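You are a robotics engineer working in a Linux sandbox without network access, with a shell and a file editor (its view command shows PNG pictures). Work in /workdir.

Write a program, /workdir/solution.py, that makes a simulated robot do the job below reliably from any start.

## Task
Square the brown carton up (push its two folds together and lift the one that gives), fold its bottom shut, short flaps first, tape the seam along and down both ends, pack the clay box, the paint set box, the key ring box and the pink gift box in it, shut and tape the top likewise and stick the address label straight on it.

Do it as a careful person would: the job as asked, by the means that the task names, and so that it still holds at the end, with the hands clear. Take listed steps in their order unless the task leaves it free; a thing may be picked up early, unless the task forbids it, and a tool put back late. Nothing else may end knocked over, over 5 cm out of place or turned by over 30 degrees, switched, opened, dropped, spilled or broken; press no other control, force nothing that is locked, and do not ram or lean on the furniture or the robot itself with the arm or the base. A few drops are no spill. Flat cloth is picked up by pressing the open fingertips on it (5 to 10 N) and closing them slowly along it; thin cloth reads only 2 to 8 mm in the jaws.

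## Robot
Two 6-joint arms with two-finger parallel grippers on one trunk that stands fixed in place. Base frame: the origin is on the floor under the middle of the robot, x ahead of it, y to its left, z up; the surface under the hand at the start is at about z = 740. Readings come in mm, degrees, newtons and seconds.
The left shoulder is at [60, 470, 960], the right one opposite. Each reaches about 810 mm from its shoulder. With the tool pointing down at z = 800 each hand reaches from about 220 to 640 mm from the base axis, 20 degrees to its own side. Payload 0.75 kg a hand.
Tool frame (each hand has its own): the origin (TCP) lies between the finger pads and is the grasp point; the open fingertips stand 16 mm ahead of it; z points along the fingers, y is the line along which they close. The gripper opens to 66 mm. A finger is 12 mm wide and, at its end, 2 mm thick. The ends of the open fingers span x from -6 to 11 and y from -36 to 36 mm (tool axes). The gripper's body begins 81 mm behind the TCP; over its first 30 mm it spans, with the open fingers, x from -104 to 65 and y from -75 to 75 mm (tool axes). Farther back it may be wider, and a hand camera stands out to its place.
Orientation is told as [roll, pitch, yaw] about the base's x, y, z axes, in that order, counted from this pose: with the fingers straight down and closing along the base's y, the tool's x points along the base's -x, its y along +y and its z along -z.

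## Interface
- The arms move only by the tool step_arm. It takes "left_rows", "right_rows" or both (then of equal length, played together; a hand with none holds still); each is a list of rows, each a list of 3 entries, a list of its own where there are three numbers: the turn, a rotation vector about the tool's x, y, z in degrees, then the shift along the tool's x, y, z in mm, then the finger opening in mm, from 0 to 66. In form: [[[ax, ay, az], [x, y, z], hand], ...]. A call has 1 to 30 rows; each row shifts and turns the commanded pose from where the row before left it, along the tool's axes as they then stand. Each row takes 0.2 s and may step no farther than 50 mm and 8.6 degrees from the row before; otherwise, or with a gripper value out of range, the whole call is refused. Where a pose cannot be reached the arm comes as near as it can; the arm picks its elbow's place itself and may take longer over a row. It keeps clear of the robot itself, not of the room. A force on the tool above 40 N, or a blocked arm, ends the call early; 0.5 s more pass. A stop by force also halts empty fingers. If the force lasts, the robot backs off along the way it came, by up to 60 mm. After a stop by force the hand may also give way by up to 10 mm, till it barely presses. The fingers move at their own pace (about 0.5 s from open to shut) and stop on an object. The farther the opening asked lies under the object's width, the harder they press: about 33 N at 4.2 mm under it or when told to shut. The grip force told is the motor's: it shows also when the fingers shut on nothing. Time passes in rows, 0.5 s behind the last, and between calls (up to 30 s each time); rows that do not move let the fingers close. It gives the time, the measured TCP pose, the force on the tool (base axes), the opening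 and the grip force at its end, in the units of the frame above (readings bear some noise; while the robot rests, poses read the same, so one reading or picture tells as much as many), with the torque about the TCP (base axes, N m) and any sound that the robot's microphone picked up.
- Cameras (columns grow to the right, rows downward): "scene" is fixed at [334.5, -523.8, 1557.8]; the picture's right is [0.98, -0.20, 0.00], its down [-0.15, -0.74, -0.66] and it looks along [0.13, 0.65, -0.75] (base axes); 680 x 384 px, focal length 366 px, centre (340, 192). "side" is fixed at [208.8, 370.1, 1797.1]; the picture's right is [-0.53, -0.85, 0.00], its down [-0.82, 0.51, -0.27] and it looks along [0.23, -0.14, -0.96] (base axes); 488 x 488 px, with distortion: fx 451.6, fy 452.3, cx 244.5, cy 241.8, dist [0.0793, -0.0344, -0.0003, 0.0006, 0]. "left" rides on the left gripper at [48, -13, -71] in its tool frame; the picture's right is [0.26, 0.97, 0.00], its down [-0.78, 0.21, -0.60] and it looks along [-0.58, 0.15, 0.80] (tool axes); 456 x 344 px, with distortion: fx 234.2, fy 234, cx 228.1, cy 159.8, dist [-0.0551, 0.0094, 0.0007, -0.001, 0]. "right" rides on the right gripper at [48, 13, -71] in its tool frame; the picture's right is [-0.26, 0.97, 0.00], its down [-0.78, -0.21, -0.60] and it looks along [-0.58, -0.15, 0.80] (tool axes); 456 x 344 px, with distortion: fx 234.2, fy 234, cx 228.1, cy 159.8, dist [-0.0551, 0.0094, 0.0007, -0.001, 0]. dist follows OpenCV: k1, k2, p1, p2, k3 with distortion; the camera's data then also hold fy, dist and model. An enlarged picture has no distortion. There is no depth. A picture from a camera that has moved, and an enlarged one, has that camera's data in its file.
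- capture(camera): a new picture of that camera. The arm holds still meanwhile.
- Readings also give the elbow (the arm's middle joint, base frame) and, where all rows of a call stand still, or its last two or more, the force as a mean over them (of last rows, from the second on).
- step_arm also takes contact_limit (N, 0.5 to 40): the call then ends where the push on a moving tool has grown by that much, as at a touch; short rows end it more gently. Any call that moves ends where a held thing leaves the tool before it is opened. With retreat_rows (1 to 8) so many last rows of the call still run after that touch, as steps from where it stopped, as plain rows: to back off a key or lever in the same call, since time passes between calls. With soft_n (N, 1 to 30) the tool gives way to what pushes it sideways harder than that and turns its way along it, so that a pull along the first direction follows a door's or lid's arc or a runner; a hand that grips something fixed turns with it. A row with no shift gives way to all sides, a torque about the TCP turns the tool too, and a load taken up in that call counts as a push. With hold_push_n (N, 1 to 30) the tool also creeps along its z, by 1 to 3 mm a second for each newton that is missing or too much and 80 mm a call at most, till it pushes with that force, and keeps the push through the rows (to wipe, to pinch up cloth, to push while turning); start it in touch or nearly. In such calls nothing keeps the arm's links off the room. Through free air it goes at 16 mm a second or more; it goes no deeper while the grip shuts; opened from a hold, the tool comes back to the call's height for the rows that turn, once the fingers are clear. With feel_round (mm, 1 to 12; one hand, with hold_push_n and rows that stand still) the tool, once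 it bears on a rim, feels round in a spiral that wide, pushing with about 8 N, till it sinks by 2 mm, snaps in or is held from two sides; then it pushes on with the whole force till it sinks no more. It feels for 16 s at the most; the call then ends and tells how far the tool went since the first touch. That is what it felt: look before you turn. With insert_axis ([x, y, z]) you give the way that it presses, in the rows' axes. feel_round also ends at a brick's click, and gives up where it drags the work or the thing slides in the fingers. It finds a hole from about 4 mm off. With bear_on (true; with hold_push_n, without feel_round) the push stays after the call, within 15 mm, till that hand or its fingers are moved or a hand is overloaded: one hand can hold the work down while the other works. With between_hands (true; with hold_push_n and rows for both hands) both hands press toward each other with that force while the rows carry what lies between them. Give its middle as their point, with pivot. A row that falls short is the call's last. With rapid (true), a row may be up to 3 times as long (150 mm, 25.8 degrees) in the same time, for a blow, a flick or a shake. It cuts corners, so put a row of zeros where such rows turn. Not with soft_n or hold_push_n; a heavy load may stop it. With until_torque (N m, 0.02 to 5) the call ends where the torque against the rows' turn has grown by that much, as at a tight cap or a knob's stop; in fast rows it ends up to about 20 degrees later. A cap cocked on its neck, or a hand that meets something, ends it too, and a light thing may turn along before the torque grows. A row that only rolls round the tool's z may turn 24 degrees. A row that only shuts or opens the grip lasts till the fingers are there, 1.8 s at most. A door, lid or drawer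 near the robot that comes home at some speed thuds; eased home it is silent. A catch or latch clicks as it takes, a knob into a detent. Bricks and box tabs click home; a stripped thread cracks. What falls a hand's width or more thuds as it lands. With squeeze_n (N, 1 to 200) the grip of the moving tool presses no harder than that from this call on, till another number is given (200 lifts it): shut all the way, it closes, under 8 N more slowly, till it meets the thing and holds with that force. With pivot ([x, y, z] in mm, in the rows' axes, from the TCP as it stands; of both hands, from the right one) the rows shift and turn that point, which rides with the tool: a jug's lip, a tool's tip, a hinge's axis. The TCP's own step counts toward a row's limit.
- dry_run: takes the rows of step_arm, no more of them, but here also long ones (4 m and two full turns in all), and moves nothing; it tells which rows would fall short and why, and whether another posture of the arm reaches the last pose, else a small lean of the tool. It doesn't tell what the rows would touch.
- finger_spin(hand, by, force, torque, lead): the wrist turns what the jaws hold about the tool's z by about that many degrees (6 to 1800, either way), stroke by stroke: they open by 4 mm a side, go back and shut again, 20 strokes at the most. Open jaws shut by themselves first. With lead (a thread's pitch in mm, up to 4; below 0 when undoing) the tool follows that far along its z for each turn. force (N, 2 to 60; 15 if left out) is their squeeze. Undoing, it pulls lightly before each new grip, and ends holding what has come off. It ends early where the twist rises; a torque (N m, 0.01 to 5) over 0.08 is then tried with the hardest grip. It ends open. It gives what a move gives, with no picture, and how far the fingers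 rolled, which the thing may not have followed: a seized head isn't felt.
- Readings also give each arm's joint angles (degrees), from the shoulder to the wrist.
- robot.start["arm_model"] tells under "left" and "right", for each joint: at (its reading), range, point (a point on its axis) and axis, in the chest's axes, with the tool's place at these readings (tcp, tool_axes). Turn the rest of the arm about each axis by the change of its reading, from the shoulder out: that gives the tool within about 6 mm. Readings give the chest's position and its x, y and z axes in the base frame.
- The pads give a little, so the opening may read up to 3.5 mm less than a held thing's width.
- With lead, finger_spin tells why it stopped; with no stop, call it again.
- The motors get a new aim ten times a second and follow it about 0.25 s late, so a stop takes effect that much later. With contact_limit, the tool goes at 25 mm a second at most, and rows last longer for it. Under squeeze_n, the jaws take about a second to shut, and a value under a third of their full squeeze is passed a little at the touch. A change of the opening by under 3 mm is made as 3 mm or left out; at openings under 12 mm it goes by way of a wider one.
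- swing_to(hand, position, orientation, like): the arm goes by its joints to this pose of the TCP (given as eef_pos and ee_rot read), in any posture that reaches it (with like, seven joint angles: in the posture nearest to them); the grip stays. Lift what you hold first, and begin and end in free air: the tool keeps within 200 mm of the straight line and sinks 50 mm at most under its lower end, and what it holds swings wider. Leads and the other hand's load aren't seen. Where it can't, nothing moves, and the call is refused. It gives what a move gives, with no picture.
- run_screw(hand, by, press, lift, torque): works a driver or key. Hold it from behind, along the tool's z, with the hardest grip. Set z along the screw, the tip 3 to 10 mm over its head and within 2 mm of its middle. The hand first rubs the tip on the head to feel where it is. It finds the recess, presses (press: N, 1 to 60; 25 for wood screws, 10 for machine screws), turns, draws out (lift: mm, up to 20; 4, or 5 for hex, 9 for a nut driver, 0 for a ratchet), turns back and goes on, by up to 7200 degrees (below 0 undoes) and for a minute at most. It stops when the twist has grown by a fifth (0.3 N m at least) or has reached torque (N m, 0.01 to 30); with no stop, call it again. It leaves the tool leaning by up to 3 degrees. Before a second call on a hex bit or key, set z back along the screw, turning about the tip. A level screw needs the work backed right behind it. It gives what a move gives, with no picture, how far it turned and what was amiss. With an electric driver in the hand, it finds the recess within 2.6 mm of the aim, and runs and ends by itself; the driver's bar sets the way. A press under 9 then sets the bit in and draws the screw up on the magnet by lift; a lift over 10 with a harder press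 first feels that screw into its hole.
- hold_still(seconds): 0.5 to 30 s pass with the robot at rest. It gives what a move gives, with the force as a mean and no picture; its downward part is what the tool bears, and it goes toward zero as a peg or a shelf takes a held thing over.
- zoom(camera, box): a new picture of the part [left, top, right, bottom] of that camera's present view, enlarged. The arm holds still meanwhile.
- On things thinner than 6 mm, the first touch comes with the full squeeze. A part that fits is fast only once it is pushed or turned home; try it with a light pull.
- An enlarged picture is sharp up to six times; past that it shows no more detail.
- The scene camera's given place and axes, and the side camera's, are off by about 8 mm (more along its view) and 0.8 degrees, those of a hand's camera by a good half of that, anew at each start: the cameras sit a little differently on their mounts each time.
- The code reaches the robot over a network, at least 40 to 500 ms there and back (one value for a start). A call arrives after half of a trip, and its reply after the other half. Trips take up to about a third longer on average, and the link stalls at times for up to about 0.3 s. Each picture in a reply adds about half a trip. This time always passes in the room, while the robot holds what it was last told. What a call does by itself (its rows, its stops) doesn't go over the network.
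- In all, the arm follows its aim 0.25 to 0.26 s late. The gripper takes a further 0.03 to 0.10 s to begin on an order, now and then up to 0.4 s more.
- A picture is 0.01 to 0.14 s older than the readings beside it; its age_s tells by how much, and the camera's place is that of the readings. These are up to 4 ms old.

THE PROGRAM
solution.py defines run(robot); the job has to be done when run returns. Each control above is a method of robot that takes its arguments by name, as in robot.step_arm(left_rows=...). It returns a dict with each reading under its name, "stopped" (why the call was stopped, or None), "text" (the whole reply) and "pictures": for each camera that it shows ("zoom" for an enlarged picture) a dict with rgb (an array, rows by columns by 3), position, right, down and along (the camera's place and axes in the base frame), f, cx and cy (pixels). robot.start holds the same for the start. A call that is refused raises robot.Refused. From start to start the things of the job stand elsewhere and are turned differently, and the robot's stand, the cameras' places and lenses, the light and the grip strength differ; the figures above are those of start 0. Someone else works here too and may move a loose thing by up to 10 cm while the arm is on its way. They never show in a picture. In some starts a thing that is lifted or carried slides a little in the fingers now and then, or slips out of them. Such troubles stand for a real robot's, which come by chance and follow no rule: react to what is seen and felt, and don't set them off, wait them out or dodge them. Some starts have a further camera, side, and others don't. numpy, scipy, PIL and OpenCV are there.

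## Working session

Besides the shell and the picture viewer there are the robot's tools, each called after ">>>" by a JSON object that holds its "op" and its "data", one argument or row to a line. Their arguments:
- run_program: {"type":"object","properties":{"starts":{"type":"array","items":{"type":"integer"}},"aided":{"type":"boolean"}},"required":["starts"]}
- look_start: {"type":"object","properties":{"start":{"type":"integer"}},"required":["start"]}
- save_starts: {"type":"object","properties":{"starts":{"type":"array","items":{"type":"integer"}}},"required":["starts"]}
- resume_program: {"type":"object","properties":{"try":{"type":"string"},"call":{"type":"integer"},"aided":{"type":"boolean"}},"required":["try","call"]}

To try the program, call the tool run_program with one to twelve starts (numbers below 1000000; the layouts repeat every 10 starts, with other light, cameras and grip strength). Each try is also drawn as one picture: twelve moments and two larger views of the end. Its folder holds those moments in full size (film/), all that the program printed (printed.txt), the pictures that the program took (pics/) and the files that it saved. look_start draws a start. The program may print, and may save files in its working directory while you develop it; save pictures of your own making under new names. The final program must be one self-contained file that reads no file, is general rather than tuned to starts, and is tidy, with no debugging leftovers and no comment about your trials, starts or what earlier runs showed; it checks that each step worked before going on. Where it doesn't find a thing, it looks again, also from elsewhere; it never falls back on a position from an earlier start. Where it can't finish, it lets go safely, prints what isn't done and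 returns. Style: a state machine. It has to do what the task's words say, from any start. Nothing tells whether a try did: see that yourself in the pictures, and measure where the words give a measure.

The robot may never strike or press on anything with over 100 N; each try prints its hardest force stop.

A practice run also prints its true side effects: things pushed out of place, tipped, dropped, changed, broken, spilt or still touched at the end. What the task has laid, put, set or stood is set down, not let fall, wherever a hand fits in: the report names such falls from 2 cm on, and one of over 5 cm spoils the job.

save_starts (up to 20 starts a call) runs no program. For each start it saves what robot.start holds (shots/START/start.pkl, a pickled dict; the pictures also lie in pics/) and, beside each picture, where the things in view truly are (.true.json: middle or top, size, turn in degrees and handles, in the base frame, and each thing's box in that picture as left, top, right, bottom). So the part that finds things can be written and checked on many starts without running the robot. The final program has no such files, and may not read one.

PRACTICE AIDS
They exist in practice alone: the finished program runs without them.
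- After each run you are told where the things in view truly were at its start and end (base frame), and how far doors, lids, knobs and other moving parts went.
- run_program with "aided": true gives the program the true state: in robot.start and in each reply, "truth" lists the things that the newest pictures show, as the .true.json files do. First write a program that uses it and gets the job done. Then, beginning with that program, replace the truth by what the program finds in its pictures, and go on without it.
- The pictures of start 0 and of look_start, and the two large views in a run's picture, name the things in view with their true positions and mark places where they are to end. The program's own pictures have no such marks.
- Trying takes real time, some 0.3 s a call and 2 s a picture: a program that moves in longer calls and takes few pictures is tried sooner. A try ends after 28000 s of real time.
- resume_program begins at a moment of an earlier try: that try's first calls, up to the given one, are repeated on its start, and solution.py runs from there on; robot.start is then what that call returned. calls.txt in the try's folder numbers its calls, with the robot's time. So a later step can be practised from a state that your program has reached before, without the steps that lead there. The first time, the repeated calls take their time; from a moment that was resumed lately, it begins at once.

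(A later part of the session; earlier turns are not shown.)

```bash
cd /workdir; ls dev; ls runs | tail -5
```

```text
b.sh
base.py
cal.py
ctl.py
dry.py
fitarm.py
fitsag.py
fitsag2.py
fitsag3.py
fold.py
geo.py
gun.py
kin.py
l.sh
mos.py
plan.py
s1.py
s2.py
t1.py
t10.py
t11.py
t12.py
t13.py
t14.py
t15.py
t16.py
t17.py
t18.py
t19.py
t2.py
t20.py
t21.py
t22.py
t23.py
t24.py
t25.py
t26.py
t27.py
t28.py
t29.py
t3.py
t30.py
t31.py
t32.py
t33.py
t34.py
t4.py
t5.py
t6.py
t7.py
t8.py
t9.py
tt.py
vis.py
045_start9
046_start9
047_start9
048_start9
049_start9
```

```bash
cd /workdir/dev; cat kin.py ctl.py
```

```text
import numpy as np, cv2, math, time
from scipy.spatial.transform import Rotation as Rot
A = lambda *v: np.array(v, float)
DOWN = np.diag([-1., 1., -1.])
def unit(v):
    v = np.asarray(v, float); return v / np.linalg.norm(v)
def rot(axis, deg):
    return cv2.Rodrigues(unit(axis) * math.radians(deg))[0]
def rotvec(R):
    return np.degrees(Rot.from_matrix(R).as_rotvec())
def from_rotvec(v):
    return cv2.Rodrigues(np.radians(np.asarray(v, float)))[0]
def from_rpy(rpy):
    return Rot.from_euler('xyz', rpy, degrees=True).as_matrix() @ DOWN
def to_rpy(R):
    return Rot.from_matrix(R @ DOWN).as_euler('xyz', degrees=True)
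X, Y, Z = np.eye(3)
def aim(z, y):
    z = unit(z); y = unit(np.asarray(y, float) - z * np.dot(y, z))
    return np.column_stack([np.cross(y, z), y, z])
def aimx(z, x):
    z = unit(z); x = unit(np.asarray(x, float) - z * np.dot(x, z))
    return np.column_stack([x, np.cross(z, x), z])
SH = {'left': A(60, 470, 960), 'right': A(60, -470, 960)}
SG = {'left': -1., 'right': 1.}
L1, L2, L3, BEND = 305.9, 300., 199.8, 11.31
LIM = np.array([[-175, 175], [-104, 70], [2, 178], [-175, 175], [-105, 126], [-175, 175]], float)
BASE = np.array([[0, 0, 1], [0, 1, 0], [-1, 0, 0]], float)
def turn(k, deg):
    c, s = math.cos(math.radians(deg)), math.sin(math.radians(deg))
    return np.array((((1, 0, 0), (0, c, -s), (0, s, c)), ((c, 0, s), (0, 1, 0), (-s, 0, c)), ((c, -s, 0), (s, c, 0), (0, 0, 1)))[k])
def fk(side, q, links=False):
    s = SG[side]
    R1 = turn(2, s * q[0])
    elbow = SH[side] + R1 @ turn(1, q[1] + BEND)[:, 2] * L1
    R3 = R1 @ turn(1, q[1] + q[2] - 90)
    wrist = elbow + R3[:, 0] * L2
    R = R3 @ turn(0, s * q[3]) @ turn(1, q[4]) @ turn(0, s * q[5]) @ BASE
    p = wrist + R[:, 2] * L3
    return (p, R, elbow, wrist) if links else (p, R)
def ik(side, p, R):
    """all elbow-up solutions (two wrist branches); none when out of reach"""
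    s = SG[side]
    w = p - R[:, 2] * L3 - SH[side]
    r, d = math.hypot(w[0], w[1]), np.linalg.norm(w)
    if d > L1 + L2 - 0.5 or d < 60: return []
    az = math.degrees(math.atan2(w[1], w[0]))
    a = math.degrees(math.acos((L1 * L1 + d * d - L2 * L2) / (2 * L1 * d)))
    b = math.degrees(math.acos((L1 * L1 + L2 * L2 - d * d) / (2 * L1 * L2)))
    q2 = math.degrees(math.atan2(r, w[2])) - a - BEND
    q3 = 180 - b + BEND
    M = (rot(Z, az) @ rot(Y, q2 + q3 - 90)).T @ R @ BASE.T
    out = []
    for g in (1, -1):
        q5 = g * math.degrees(math.acos(np.clip(M[0, 0], -1, 1)))
        q4 = math.degrees(math.atan2(g * M[1, 0], -g * M[2, 0]))
        q6 = math.degrees(math.atan2(g * M[0, 1], g * M[0, 2]))
        out.append(A(s * az, q2, q3, s * q4, q5, s * q6))
    return out
def margin(q):
    return float(np.min(np.minimum(q - LIM[:, 0], LIM[:, 1] - q)))
def q6(q7):
    return np.delete(np.asarray(q7, float), 2)
import pickle, os, json, sys, glob
SIDES = ('left', 'right')
np.set_printoptions(precision=1, suppress=True, linewidth=200)
SAG = A(.42, .17, .11, .5, .4, .5)
FRICTION = A(.08, .72, .28, .08, .14, .12)
def joint_axes(side, q):
    s = SG[side]; p, R, el, wr = fk(side, q, True)
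    R1 = rot(Z, s*q[0]); R3 = R1@rot(Y, q[1]+q[2]-90); R4 = R3@rot(X, s*q[3])
    return np.array([s*Z, R1@Y, R1@Y, s*R3@X, R4@Y, s*R[:, 2]]), np.array([SH[side], SH[side], el, wr, wr, wr]), p, R
def gravity(side, q, load, push=None):
    ax, pt, p, R = joint_axes(side, q); sh, el, wr = pt[1:4]
    t = np.zeros(6)
    for m, c, k in ((.79, sh+(el-sh)*.67, 2), (.32, el+(wr-el)*.35, 3), (.41, el+(wr-el)*.85, 4), (.115, wr+R[:, 2]*45, 5), (.55, wr+R[:, 2]*100, 6), (load[0], p+R@load[1], 6)):
        t[:k] += (ax[:k]*np.cross((c-pt[:k])/1000, -Z*9.81*m)).sum(1)
    if push is not None: t -= (ax*np.cross((p+R@push[1]-pt)/1000, push[0])).sum(1)
    return t
class Unreachable(Exception): pass
class Arm:
    push = np.zeros(3); point = A(0, 0, 16)
    def __init__(s, side, r):
        s.side = side; s.off = np.zeros(6); s.mount = np.zeros(6); s.load = (0., np.zeros(3)); s.jaw = 66.
        s.read(r); s.adopt(); s.cmd = s.raw
    def read(s, r):
        h = s.side
        s.qr = q6(r[h+'_joint angles']); s.raw = (A(*r[h+'_eef_pos']), from_rpy(r[h+'_ee_rot']))
        s.force = A(*r.get(h+'_mean force', r[h+'_force'])); s.torque = A(*r[h+'_wrist_torque']); s.opening = r[h+'_opening']
    @property
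    def q(s): return s.qr+s.off
    @property
    def pose(s): return fk(s.side, s.q)
    def adopt(s):
        s.qd = s.q; s.push = np.zeros(3); s.goal = s.pose; s.way = np.zeros(6); s.bias = np.zeros(6); s.cmd = s.command()
    def solve(s, p, R, near=None):
        near = s.qd if near is None else near
        qs = [q for q in ik(s.side, p, R) if margin(q-s.off) > 0]
        if not qs: raise Unreachable(f'{s.side} {p} {R[:,2]}')
        return min(qs, key=lambda q: np.abs(q-near).sum())
    def command(s):
        return fk(s.side, s.qd-s.off-SAG*gravity(s.side, s.qd, s.load, (s.push, s.point))+FRICTION*s.way+s.bias)
    def row(s, p, R, jaw, push=None):
        if push is not None: s.push = push
        q = s.solve(p, R)
        if np.abs(q-s.qd).max() > 40: raise Unreachable(f'{s.side} jump {s.qd} {q}')
        s.way = np.clip(s.way+(q-s.qd)/.12, -1, 1); s.qd = q; s.goal = (p, R); s.jaw = jaw
        p0, R0 = s.cmd; p1, R1 = s.command()
        v, d = rotvec(R0.T@R1), R0.T@(p1-p0)
        v *= min(1, 8.5/(np.linalg.norm(v)+1e-9)); d *= min(1, 49.5/(np.linalg.norm(d)+1e-9))
        s.cmd = (p0+R0@d, R0@from_rotvec(v))
        return [v.round(4).tolist(), d.round(3).tolist(), float(jaw)]
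class Rig:
    def __init__(s, robot):
        s.robot = robot; s.r = robot.start; s.n = 0
        s.arm = {h: Arm(h, s.r) for h in SIDES}
        s.truth = {t['name']: t for t in s.r.get('truth', [])}
        s.f = open('log.txt', 'a'); s.k = 0; s.data = []
    def save(s, name):
        d = {k: v for k, v in s.__dict__.items() if k not in ('robot', 'f', 'data', 'arm', 'extra')}
        pickle.dump((d, {h: a.__dict__ for h, a in s.arm.items()}), open(f'ck_{name}.pkl', 'wb')); s.log('CKPT', name, s.n); print('CKPT', name, s.n)
    def load(s, run, name):
        d, arms = pickle.load(open(glob.glob(f'/workdir/runs/{run}*/ck_{name}.pkl')[0], 'rb'))
        s.__dict__.update(d); s.k = 0
        for h in SIDES: s.arm[h].__dict__.update(arms[h])
    def log(s, *a):
        print(*a, file=s.f, flush=True)
    def call(s, name, **kw):
        s.n += 1
        r = getattr(s.robot, name)(**kw)
        if 'time_s' in r:
            s.r = r
            for a in s.arm.values(): a.read(r)
            if r['stopped']: s.log('  STOPPED', s.n, r['stopped'])
            for ln in r['text'].split('\n'):
                if not ln.startswith(('left_', 'right_', 'time_s', 'chest', 'right joints', 'left joints')) and ln != r['stopped']: s.log('  NOTE', s.n, ln)
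        if r.get('pictures'):
            for t in r.get('truth', []): s.truth[t['name']] = t
            s.seen = [t['name'] for t in r.get('truth', [])]
        return r
    def pose(s, h): return s.arm[h].pose
    def goal(s, h): return s.arm[h].goal
    def rep(s, tag, *hs):
        for h in hs or SIDES:
            a = s.arm[h]; p, R = a.pose
            s.log(f'{s.n} {tag} {h[0]} p', p, 'err', p-a.goal[0], rotvec(R@a.goal[1].T), 'F', a.force, 'o', a.opening)
    def play(s, paths, **kw):
        n = max(len(v) for v in paths.values())
        for i in range(0, n, 30):
            rows = {h+'_rows': [s.arm[h].row(*path[min(j, len(path)-1)]) for j in range(i, min(n, i+30))] for h, path in paths.items()}
            r = s.call('step_arm', **rows, **kw)
            if r['stopped'] or 'out of reach' in r['text']:
                for h in paths: s.arm[h].adopt()
                return False
        return True
    def line(s, h, pts, step=20, turn=6, n=None):
        out = []; p0, R0 = s.goal(h); o = s.arm[h].jaw; f0 = s.arm[h].push
        for w in pts:
            p = p0 if w[0] is None else np.asarray(w[0], float)
            R = R0 if len(w) < 2 or w[1] is None else w[1]
            o = o if len(w) < 3 or w[2] is None else w[2]; f = f0 if len(w) < 4 else np.asarray(w[3], float)
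            v = rotvec(R@R0.T)
            m = n or max(1, math.ceil(max(np.linalg.norm(p-p0)/step, np.linalg.norm(v)/turn, np.linalg.norm(f-f0)/5)))
            out += [(p0+(p-p0)*k/m, from_rotvec(v*k/m)@R0, o, f0+(f-f0)*k/m) for k in range(1, m+1)]
            p0, R0, f0 = p, R, f
        return out
    def move(s, h, *pts, step=20, turn=6, **kw):
        return s.play({h: s.line(h, pts, step, turn)}, **kw)
    def move2(s, l, r, step=20, turn=6, n=None, **kw):
        return s.play({'left': s.line('left', l, step, turn, n), 'right': s.line('right', r, step, turn, n)}, **kw)
    def grip(s, h, o, **kw):
        return s.play({h: [s.goal(h)+(o,)]*2}, **kw)
    def swing(s, h, p, R, like=None):
        a = s.arm[h]; a.qd = a.solve(p, R, A(0, 0, 90, 0, 70, 0) if like is None else like); a.goal = (np.asarray(p, float), R)
        a.way = np.sign(a.qd-a.q); a.bias = np.zeros(6); a.cmd = a.command()
        s.call('swing_to', hand=h, position=a.cmd[0].round(2).tolist(), orientation=to_rpy(a.cmd[1]).round(3).tolist(), like=np.insert(a.qd-a.off, 2, 0).round(1).tolist())
    def settle(s, *hs, tol=1.2, n=3):
        for _ in range(n):
            paths = {}
            for h in hs:
                a = s.arm[h]
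                if np.linalg.norm(a.pose[0]-a.goal[0]) > tol:
                    e = a.qd-a.q; k = np.abs(e) > A(.08, .1, .1, .25, .25, .5)
                    a.bias[k] += .8*e[k]; a.way[k] = np.sign(e[k]); paths[h] = [a.goal+(a.jaw,)]
            if not paths: return
            s.play(paths)
    def snap(s, name, at=None, size=400, cam='scene'):
        if at is None:
            r = s.call('capture', camera=cam); im = r['pictures'][cam]['rgb']
        else:
            c = s.cams[cam]; v = np.array([c['right'], c['down'], c['along']]) @ (np.asarray(at)-c['position'])
            u = A(c['cx'], c['cy'])+c['f']*v[:2]/v[2]; d = c['f']*size/2/v[2]
            H, W = c['rgb'].shape[:2]
            r = s.call('zoom', camera=cam, box=[int(max(0, u[0]-d)), int(max(0, u[1]-d)), int(min(W, u[0]+d)), int(min(H, u[1]+d))])
            im = r['pictures']['zoom']['rgb']
            if cam == 'scene': im = im[:, (im.shape[1]-512)//2:(im.shape[1]+512)//2] if im.shape[1] > 512 else im
        s.k += 1
        cv2.imwrite(f's{s.k:03d}_{name}.jpg', im[:, :, ::-1])
        return r
    def tr(s, *keys):
        for nm in s.seen:
            if any(k in nm for k in keys):
                t = s.truth[nm]
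                s.log('    T', nm.replace('brown ', ''), {k: v for k, v in t.items() if k not in ('name', 'box', 'moves', 'shut_open', 'size')})
    def ang(s):
        c = s.truth['brown carton']
        s.log('    T', c['centre'], 'yaw', c['yaw'], 'tilt', c['tilt'], ' '.join(''.join(w[0] for w in n.split()[2:]).replace('b', 'B', 1 if 'back' in n else 0)+'=%d' % s.truth[n]['now'] for n in sorted(s.seen) if 'now' in s.truth[n] and 'carton' in n))
CAL = {1: {'left': [0.63, 0.36, -0.4, -1.19, -0.27, -2.04, 0.06, 0.27, 0.02, 0.42, 0.11, 4.02], 'right': [-0.62, -0.68, 1.21, 1.59, -1.2, -3.11, 1., 0.32, -0.03, 4.25, -0.6, 1.68]},
       9: {'left': [-0.3, 0.38, -0.37, 1.99, -0.94, 0.42, -0.04, 0.01, 0., 3.4, -3.83, -1.64], 'right': [-1.63, -0.1, -0.05, 3.24, 1.28, 4.37, 0.4, 0.23, 0.08, -5.45, -1.97, 7.67]}}
def begin(robot, run=None, name=None, start=9):
    g = Rig(robot)
    if run: g.load(run, name)
    else:
        g.cams = {k: v for k, v in robot.start['pictures'].items()}
        for h, a in g.arm.items():
            a.off = A(*CAL[start][h][:6]); a.mount = A(*CAL[start][h][6:]); a.adopt(); a.cmd = a.raw
    return g
def tip(p, R, d=16): return (np.asarray(p, float)-R[:, 2]*d, R)
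def fresh(robot, run, name):
    g = begin(robot, run, name); g.r = robot.start
    for h, a in g.arm.items(): a.read(robot.start); a.adopt(); a.jaw = min(66, max(0, round(a.opening)))
    return g
```

```bash
cd /workdir/dev; cat geo.py plan.py fold.py gun.py tt.py t34.py b.sh
```

```text
def lattice(lo, hi, step=14):
    ax = [np.linspace(a, b, max(2, int((b-a)/step)+2)) for a, b in zip(lo, hi)]
    P = np.stack(np.meshgrid(*ax), -1).reshape(-1, 3)
    return P[((P == lo) | (P == hi)).sum(1) >= 2]
def finger_cloud():
    out = []
    for z in (16, 8, 0, -10, -20, -32, -45, -58, -72):
        t = min(1, (16-z)/62)
        for x in np.linspace(-6-20*t, 6+28*t, 3):
            out += [(x, 0, z), (x, 2+27*t, z)]
    return np.array(out)
FINGER = finger_cloud()
BODY = np.vstack([lattice((-30, -76, -100), (22, 76, -72)), lattice((-104, -27, -135), (-30, 27, -88)), lattice((38, -25, -87), (62, 25, -61)),
                  lattice((-35, -35, -225), (38, 35, -100), 22)])
def hand_cloud(jaw):
    f = FINGER+Y*jaw/2
    return np.vstack([f, f*A(1, -1, 1), BODY])
class Block:
    def __init__(s, centre, size, R=np.eye(3)):
        s.c = np.asarray(centre, float); s.half = np.asarray(size, float)/2; s.R = R
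    def distance(s, P):
        d = np.abs((P-s.c)@s.R)-s.half
        return np.linalg.norm(np.maximum(d, 0), axis=-1)+np.minimum(d.max(-1), 0)
def clearance(p, R, jaw, blocks, skip=0):
    P = hand_cloud(jaw); P = P[P[:, 2] <= 16-skip]@R.T+p
    return min(b.distance(P).min() for b in blocks)
TABLE = Block((1000, 0, 700), (1440, 1600, 80))
STAND = Block((0, 0, 435), (400, 1400, 800))
def at(P, R, local):
    return (np.asarray(P, float)-R@np.asarray(local, float), R)
def arm_cloud(h, q):
    p, R, el, wr = fk(h, q, True)
    return np.linspace(wr, el, 8)
def best_pose(h, point, local, jaw, blocks, want, spread=60, skip=30, rolls=range(0, 360, 15), pen=0.1):
    res = []
    for a in range(0, spread+1, 8):
        for b in range(0, 360, 20 if a else 360):
            B = aimx(want, A(.1, .2, 1)); d = B@rot(Z, b)@rot(X, a)@Z
            for roll in rolls:
                R = aimx(d, A(.001, 0, 1))@rot(Z, roll); p, _ = at(point, R, local)
                for q in ik(h, p, R):
                    if margin(q) < 10 or abs(q[3]) > 110 or abs(q[4]) < 18: continue
                    c = min(clearance(p, R, jaw, blocks, skip), min(k.distance(arm_cloud(h, q)).min() for k in blocks)-35)
                    res.append((c-pen*a, c, d, roll, q, R))
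    return sorted(res, key=lambda r: -r[0])
def hand_balls(jaw):
    """the hand as spheres [x, y, z, radius] in the tool frame"""
    b = [(2*k, s*(jaw/2+1+4.2*k), 12-19*k, 7+7.5*k) for s in (-1, 1) for k in (0, .5, 1, 1.7, 2.4, 3.2)]
    b += [(-4, y, -88, 29) for y in (-56, -28, 0, 28, 56)]
    b += [(-80, 0, -112, 36), (-48, 0, -108, 33), (50, -10, -74, 22), (50, 10, -74, 22), (0, 0, -125, 44), (0, 0, -165, 44), (0, 0, -205, 44)]
    return np.array(b)
def arm_balls(h, q, jaw, held=None):
    p, R, elbow, wrist = fk(h, q, True); b = hand_balls(jaw)
    if held is not None: b = np.vstack([b, held])
    links = np.vstack([np.linspace(wrist, elbow, 8)[1:], np.linspace(elbow, SH[h], 7)[1:-1]])
    return np.vstack([b[:, :3]@R.T+p, links]), np.append(b[:, 3], np.full(len(links), 42.)), wrist
class Space:
    """joint space of one arm among blocks and the other arm"""
    def __init__(s, h, jaw, blocks, other, held=None, off=0):
        s.h, s.jaw, s.held, s.other, s.off = h, jaw, held, other, off
        s.c, s.R, s.half = (np.array([getattr(b, k) for b in blocks]) for k in ('c', 'R', 'half'))
    def room(s, q):
        P, r, wrist = arm_balls(s.h, q, s.jaw, s.held)
        if margin(q-s.off) < 2 or q[2] > 170 or q[2] < 20 or abs(q[4]) < 12 or (wrist[0] < 265 and wrist[2] < 912): return -1e3
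        d = np.abs((P-s.c[:, None])@s.R)-s.half[:, None]
        d = np.linalg.norm(np.maximum(d, 0), axis=-1)+np.minimum(d.max(-1), 0)
        e = np.linalg.norm(P[:, None]-s.other[0], axis=-1)-s.other[1]-10
        return min((d-r).min(), (e-r[:, None]).min())
    def steps(s, a, b):
        return np.linspace(a, b, 2+int(np.abs(b-a)@A(10, 10, 7, 4, 4, 2)/22))[1:]
    def open(s, a, b, ok):
        qs = s.steps(a, b)
        return all(ok(q) for k in (4, 2, 6, 0, 1, 3, 5, 7) for q in qs[k::8])
    def path(s, a, b, gap=22):
        ends = [(q, s.room(q)) for q in (a, b)]
        ok = lambda q: s.room(q) > min([gap]+[c-2+np.abs(q-e).max()*.8 for e, c in ends])
        if s.open(a, b, ok): return [a, b]
        rng = np.random.default_rng(0); trees = [[[a]], [[b]]]
        for i in range(1500):
            mine, theirs = trees[i % 2], trees[1-i % 2]
            k = rng.random(); q = a+(b-a)*k+rng.normal(size=6)*A(14, 18, 22, 16, 18, 16)*(1+i/300)-A(0, 12, 6, 0, 0, 0)
            near = lambda tree, q: min(tree, key=lambda w: np.abs(w[-1]-q).sum())
            w = near(mine, q); q = w[-1]+(q-w[-1])*min(1, (6+30*rng.random())/np.abs(q-w[-1]).max())
            if not s.open(w[-1], q, ok): continue
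            mine.append(w+[q]); v = near(theirs, q)
            if s.open(q, v[-1], ok):
                way = w+[q]+v[::-1]; way = way[::-1] if i % 2 else way
                out, j = [a], 0
                while j < len(way)-1:
                    j = next(k for k in range(len(way)-1, j, -1) if k == j+1 or s.open(way[j], way[k], ok)); out.append(way[j])
                return out
        raise Unreachable(f'no free way for the {s.h} arm')
def space(g, h, jaw=None, blocks=None):
    a, o = g.arm[h], g.arm[OTHER[h]]
    return Space(h, a.jaw if jaw is None else jaw, g.blocks() if blocks is None else blocks, arm_balls(o.side, o.qd, o.jaw, o.held), a.held, a.off)
OTHER = {'left': 'right', 'right': 'left'}
Arm.held = None
def joint_rows(h, way, jaw, step=42, turn=7.5):
    rows = []
    for a, b in zip(way, way[1:]):
        ps = [fk(h, q) for q in np.linspace(a, b, 9)]
        n = max(max(np.linalg.norm(u[0]-v[0])/step, np.linalg.norm(rotvec(u[1].T@v[1]))/turn) for u, v in zip(ps, ps[1:]))*8
        rows += [fk(h, q)+(jaw,) for q in np.linspace(a, b, 1+math.ceil(max(n, np.abs(b-a).max()/12, 1e-3)))[1:]]
    return rows
def go(g, h, p, R, jaw=None, **kw):
    a = g.arm[h]; jaw = a.jaw if jaw is None else jaw
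    qs = [q for q in ik(h, p, R) if q[4]*a.qd[4] > 0 and margin(q-a.off) > 2]
    if not qs: raise Unreachable(f'{h} {p} {R[:,2]} {ik(h, p, R)}')
    S = space(g, h, max(jaw, a.jaw)); t = time.process_time()
    way = S.path(a.qd, qs[0]); g.log('  go', h, len(way), 'room %.0f %.0f' % (S.room(a.qd), S.room(qs[0])), 'cpu %.1f' % (time.process_time()-t), qs[0])
    return g.play({h: joint_rows(h, way, jaw, **kw)})
Rig.go = go
Rig.extra = []
ROOM = [TABLE, STAND, Block((755, 350, 873), (230, 420, 270)), Block((500, 760, 1000), (2000, 260, 2000))]
Rig.blocks = lambda g: ROOM+[Block((495, -250, 778), (120, 118, 76)), Block((430, -250, 815), (40, 76, 4))]+g.extra
def carton_block(O, e, top=992):
    return Block(A(O[0], O[1], (740+top)/2), (227, 157, top-740), np.column_stack([e, np.cross(Z, e), Z]))
def sin(d): return math.sin(math.radians(d))
def cos(d): return math.cos(math.radians(d))
def push_pose(H, n, al, r, t, flip=1, out=0, side=0):
    """closed fingertips on a flap hinged at H with outward normal n"""
    e = np.cross(Z, n); R = aimx(-n*sin(t)-Z*cos(t), flip*e)
    d = out+3.5+2*abs(sin(90-t-al))
    return at(H+n*(d*cos(al)-r*sin(al))+Z*(r*cos(al)+d*sin(al))+e*side, R, (0, 0, 16))+(0,)
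def fork_pose(H, n, w, al, r=45, out=0, side=0, t=65, psi=35):
    """open jaws: inner tip on the end flap, outer pad on the long flap at side w"""
    f = -n*cos(psi)-w*sin(psi); R = aimx(f*sin(t)-Z*cos(t), -Z)
    s = np.sign(R[:, 1]@w); d = out+3.5+6*abs(sin(90-t-al))
    return at(H+n*(d*cos(al)-r*sin(al))+Z*(r*cos(al)+d*sin(al))+w*(78.5-66*cos(psi)+side), R, (0, -s*33, 16))+(66,)
def frame(g):
    """standing carton from truth: centre on the table, unit vector toward the 'left' end, unit vector toward the back wall"""
    c = g.truth['brown carton']; e = rot(Z, c['yaw']+180)@X; w = np.cross(e, Z)
    return A(*c['centre'][:2], 0)+w*76.75, e, w
def two_pose(H, n, al, r, t, out=0, side=0, flip=1):
    """open jaws, both tips on the flap"""
    R = aimx(-n*sin(t)-Z*cos(t), -flip*(n*cos(t)-Z*sin(t))); d = out+3.5+6*abs(sin(90-t-al))
    return at(H+n*(d*cos(al)-r*sin(al))+Z*(r*cos(al)+d*sin(al))+np.cross(Z, n)*side, R, (0, 0, 16))+(66,)
def straddle(H, n, c, depth, jaw, flip=1, roll=12, side=0):
    """jaws astride the end wall hinged at H; their middle lies c inside it"""
    R = aim(-Z, flip*n); R = R@rot(Y, roll)
    return at(H-n*c-Z*depth+np.cross(Z, n)*side, R, (0, 0, 16))+(jaw,)
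PIVOT = A(-225, 33.5, -4)
def gun_axes(t, lean):
    gx = -Z*cos(lean)-t*sin(lean); gz = np.cross(Z, t)
    return np.column_stack([gx, np.cross(gz, gx), gz])
def gun_in_tool(slant):
    return rot(Y, slant)@np.column_stack([Z, -Y, X])
def gun_tool(C, G, slant, pivot=PIVOT):
    return at(C+G@pivot, G@gun_in_tool(slant).T, (0, 0, 12))
def gun_state(g, h='right'):
    """gun pose in the tool frame from truth, taking gy = -tool y"""
    t = g.truth['red tape gun']; p, R = g.pose(h)
    v = R.T@(A(*t['centre'])-A(*t['handles'][0]))
    sl = math.degrees(math.atan2(v[0], v[2]))
    inpl = math.degrees(math.atan2(-v[1], math.hypot(v[0], v[2])))-10.25
    Gt = gun_in_tool(sl)@rot(Z, inpl)
    Ot = R.T@(A(*t['centre'])-p) - Gt@A(-141.5, 50.5, 0)
    g.log('    gun slant %.1f inplane %.1f' % (sl, inpl), 'pivot in gun', Gt.T@(Z*12-Ot), 'open', g.r[h+'_opening'], 'roller', p+R@Ot, 'gz', (R@Gt)[:, 2].round(2).tolist(), 'seen' if 'red tape gun' in g.seen else 'STALE')
    return Ot, Gt
def gun_balls(slant):
    Gt = gun_in_tool(slant); Ot = Z*12-Gt@PIVOT
    b = np.array([(0, 5, 0, 36), (-35, 15, 0, 38), (-110, 58, 0, 66), (-180, 33, 0, 30), (-280, 33, 0, 24)], float)
    b[:, :3] = b[:, :3]@Gt.T+Ot
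    return b
class T:
    def __init__(s, g, ds=-3):
        s.g = g; g.snap('s', cam='side'); os.remove(f's{g.k:03d}_s.jpg'); O, s.t, s.w = frame(g); s.O = O+s.t*ds
        s.Gt = gun_in_tool(53); s.Ot = Z*12-s.Gt@A(-225, 34.5, -10); g.arm['right'].point = s.Ot
    def pose(s, x, z, lean, w=0):
        R = gun_axes(s.t, lean)@s.Gt.T
        return (s.O+s.t*x+s.w*w+Z*(920.5+z)-R@s.Ot, R)
    def look(s, n, at=-100, size=260, cam='scene'):
        g = s.g; g.call('hold_still', seconds=.5); g.snap(n, cam='side'); os.remove(f's{g.k:03d}_{n}.jpg')
        f = g.f; g.f = open(os.devnull, 'w'); o, Gt = gun_state(g); g.f = f; p, R = g.pose('right'); c = p+R@o-s.O; gx = (R@Gt)[:, 0]
        g.log(g.n, n, 'roller s %.1f w %.1f z %.1f lean %.1f' % (c@s.t, c@s.w, c[2]-920.5, math.degrees(math.atan2(-gx@s.t, -gx[2]))), 'err', np.array([s.t, s.w, Z])@(p-g.goal('right')[0]), 'carton', g.truth['brown carton']['centre'])
        g.snap(n, s.O+s.t*at+Z*900, size, cam=cam)
def run(robot):
    g = begin(robot, '048', 'near'); k = T(g); t = k.t; P = k.pose
    mv = lambda *w, **kw: g.move('right', *w, **dict(dict(step=4, turn=2), **kw))
    mv(P(-125.5, -50, 0, 4)+(0, t*9)); k.look('press')
    mv(P(-125.5, -12, 0, 4)); k.look('up')
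    mv(P(-150, -12, 0, 4)+(0, t*0), P(-150, 30, 10, 4), P(-140, 90, 20, 4)); k.look('away')
    g.snap('l', cam='left')
    mv(P(-150, 30, 10, 4), P(-150, -30, 0, 4), step=10)
    for lean in (-10, -20):
        try: mv(P(-140, -50, lean, 4), P(-125.5, -50, lean, 4)+(0, t*9))
        except Unreachable as e: g.log(e); break
        k.look(f'press{lean}')
        mv(P(-125.5, -12, lean, 4)); k.look('up')
        mv(P(-150, -12, 0, 4)+(0, t*0), P(-150, 30, 10, 4), P(-140, 90, 20, 4)); k.look('away')
        mv(P(-150, 30, 10, 4), P(-150, -30, 0, 4), step=10)
#!/bin/bash
cd /workdir/dev; cat kin.py ctl.py geo.py plan.py "$@" > ../solution.py
```

```bash
cd /workdir/dev; cat t31.py t32.py t33.py; ls ../runs/049_start9 ../pics | head -80
```

```text
def run(robot):
    g = begin(robot, '045', 'astride'); C = A(400, -20, 930)
    def look(n, *hs): g.rep(n, *hs); g.snap(n, C, 480, cam='side'); g.ang()
    O, e, w = frame(g); g.extra = [carton_block(O, e, 925)]; t = e
    u = g.truth['red tape gun'] = dict(centre=[455, -405, 769], yaw=0, handles=[[361, -422, 769]])
    G = rot(Z, u['yaw']); Cr = A(*u['centre'])-G@A(-141.5, 50.5, 0)
    p, R = gun_tool(Cr, G, 90, A(-225, 33.5, -10)); R = rot(Z, -7)@R
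    g.go('right', p+Z*70, R, 60); g.move('right', (p, R), step=10); g.settle('right'); g.grip('right', 0); g.rep('grip', 'right')
    g.snap('grip'); gun_state(g)
    a = g.arm['right']; c = Cr+G@A(12, 33.5, -29)
    a.load = (.25, A(0, 0, 12))
    g.move('right', *[(c+rot(G[:, 1], k)@(p-c),) for k in range(5, 51, 5)], step=12)
    g.snap('arc'); gun_state(g)
    a.load = (.45, A(0, -15, 115))
    g.move('right', (A(g.goal('right')[0][0], g.goal('right')[0][1], 1050),), step=10)
    g.snap('up'); gun_state(g)
    g.save('hang')
    t = e; G = gun_axes(t, 0); Cs = O-t*190+Z*900
    a.held = gun_balls(8)
    g.go('right', *gun_tool(A(430, -330, 880), G, 12)); g.snap('yawed'); gun_state(g)
    for sl in (67, 55):
        a.held = gun_balls(sl-6); a.load = (.45, gun_in_tool(55)@(A(-120, 50, 0)-PIVOT)+Z*12)
        g.move('right', gun_tool(A(500, -220, 900), G, sl), turn=4); g.snap('slant'); gun_state(g)
    g.snap('side', cam='side'); gun_state(g)
    g.save('ready')
def run(robot):
    g = begin(robot, '047', 'ready'); a = g.arm['right']
    g.snap('s', cam='side'); O, e, w = frame(g); t = e; G = gun_axes(t, 0); g.extra = [carton_block(O, e, 925)]
    g.log(g.r['right_grip_force'])
    for n in (12, 7):
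        g.grip('right', 0, squeeze_n=n); g.call('hold_still', seconds=1); g.snap('loose'); gun_state(g); g.log(g.r['right_grip_force'])
    g.move('right', gun_tool(A(500, -220, 900), G, 66), turn=3); g.snap('more'); gun_state(g)
    g.grip('right', 0, squeeze_n=200); g.call('hold_still', seconds=1); g.snap('tight'); Ot, Gt = gun_state(g)
    def pose(s, z, lean):
        R = gun_axes(t, lean)@Gt.T
        return (O+t*s+Z*(920.5+z)-R@Ot, R)
    a.point = Ot
    def look(n):
        g.rep(n, 'right'); g.snap(n, O-t*100+Z*930, 330); g.ang(); g.snap(n, cam='side'); o, _ = gun_state(g); p, R = g.pose('right'); c = p+R@o-O
        g.log('    roller s %.1f w %.1f z %.1f' % (c@t, c@w, c[2]-920.5)); os.remove(f's{g.k:03d}_{n}.jpg')
    g.move('right', pose(-165, -30, 0), pose(-150, -55, 0), turn=3); look('near')
    g.save('near')
    g.move('right', pose(-125.5, -55, 0)+(0, t*5), step=5); look('wall')
    g.move('right', pose(-125.5, -20, 0), step=5); look('up')
    g.move('right', pose(-125.5, 0, 0), *[pose(-113.5-12*cos(k), 12*sin(k), 0)+(0, 5*(t*cos(k)-Z*sin(k))) for k in (22, 45, 68, 90)], pose(-100, 12, 0), step=5); look('edge')
    g.move('right', pose(-45, 12, 0), step=6); look('top')
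    g.snap('l', cam='left')
    g.save('top')
def run(robot):
    g = begin(robot, '048', 'top'); a = g.arm['right']
    g.call('hold_still', seconds=.5); g.snap('s', cam='side'); O, e, w = frame(g); t = e; O = O-t*3
    Gt = gun_in_tool(53); Ot = Z*12-Gt@A(-225, 33.5, -10)
    def pose(s, z, lean):
        R = gun_axes(t, lean)@Gt.T
        return (O+t*s+Z*(920.5+z)-R@Ot, R)
    def look(n):
        g.rep(n); g.snap(n, O+Z*930, 480, cam='side'); g.ang(); g.call('hold_still', seconds=.5); o, _ = gun_state(g); p, R = g.pose('right'); c = p+R@o-O
        g.log('    roller s %.1f w %.1f z %.1f' % (c@t, c@w, c[2]-920.5))
    look('start')
    RL = g.goal('left')[1]; s = np.sign(RL[:, 1]@w); R2 = aim(-Z*cos(45)-w*sin(45), RL[:, 1]); v = rotvec(R2@RL.T)
    g.move('left', *[at(O+t*(38-28*k)+w*(33+22*k)+Z*921, from_rotvec(v*k)@RL, (0, s*33*(1-k), 16))+(66*(1-k),) for k in np.linspace(0, 1, 11)[1:]]); look('aside')
    F = t*6-Z*5
    g.move('right', pose(0, 12, 10)+(0, F), pose(60, 12, 30), step=8, turn=3); look('mid')
    g.move('right', pose(113.5, 12, 48), step=8, turn=3); look('end')
    g.save('end')
    g.move('right', *[pose(113.5+12*sin(k), 12*cos(k), 48+k/90*12)+(0, 6*(t*cos(k)-Z*sin(k))-5*(Z*cos(k)+t*sin(k))) for k in (22, 45, 68, 90)], pose(125.5, -55, 60), step=5, turn=3); look('down')
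    g.snap('l', cam='left')
    g.save('down')
    for lean in (50, 40, 30):
        g.move('right', pose(125.5, -55, lean), turn=3); look(f'cut{lean}')
    g.save('cut')
    g.move('right', pose(150, -50, 30)+(0, t*0), step=5); look('off')
    g.snap('scene', O+Z*880, 400)
../pics:
all_scene.png
m.png

../runs/049_start9:
calls.txt
ck_cut.pkl
ck_down.pkl
ck_end.pkl
film
film.png
log.txt
pics
printed.txt
s001_s.jpg
s002_start.jpg
s003_aside.jpg
s004_mid.jpg
s005_end.jpg
s006_down.jpg
s007_l.jpg
s008_cut50.jpg
s009_cut40.jpg
s010_cut30.jpg
s011_off.jpg
s012_scene.jpg
solution.py
```

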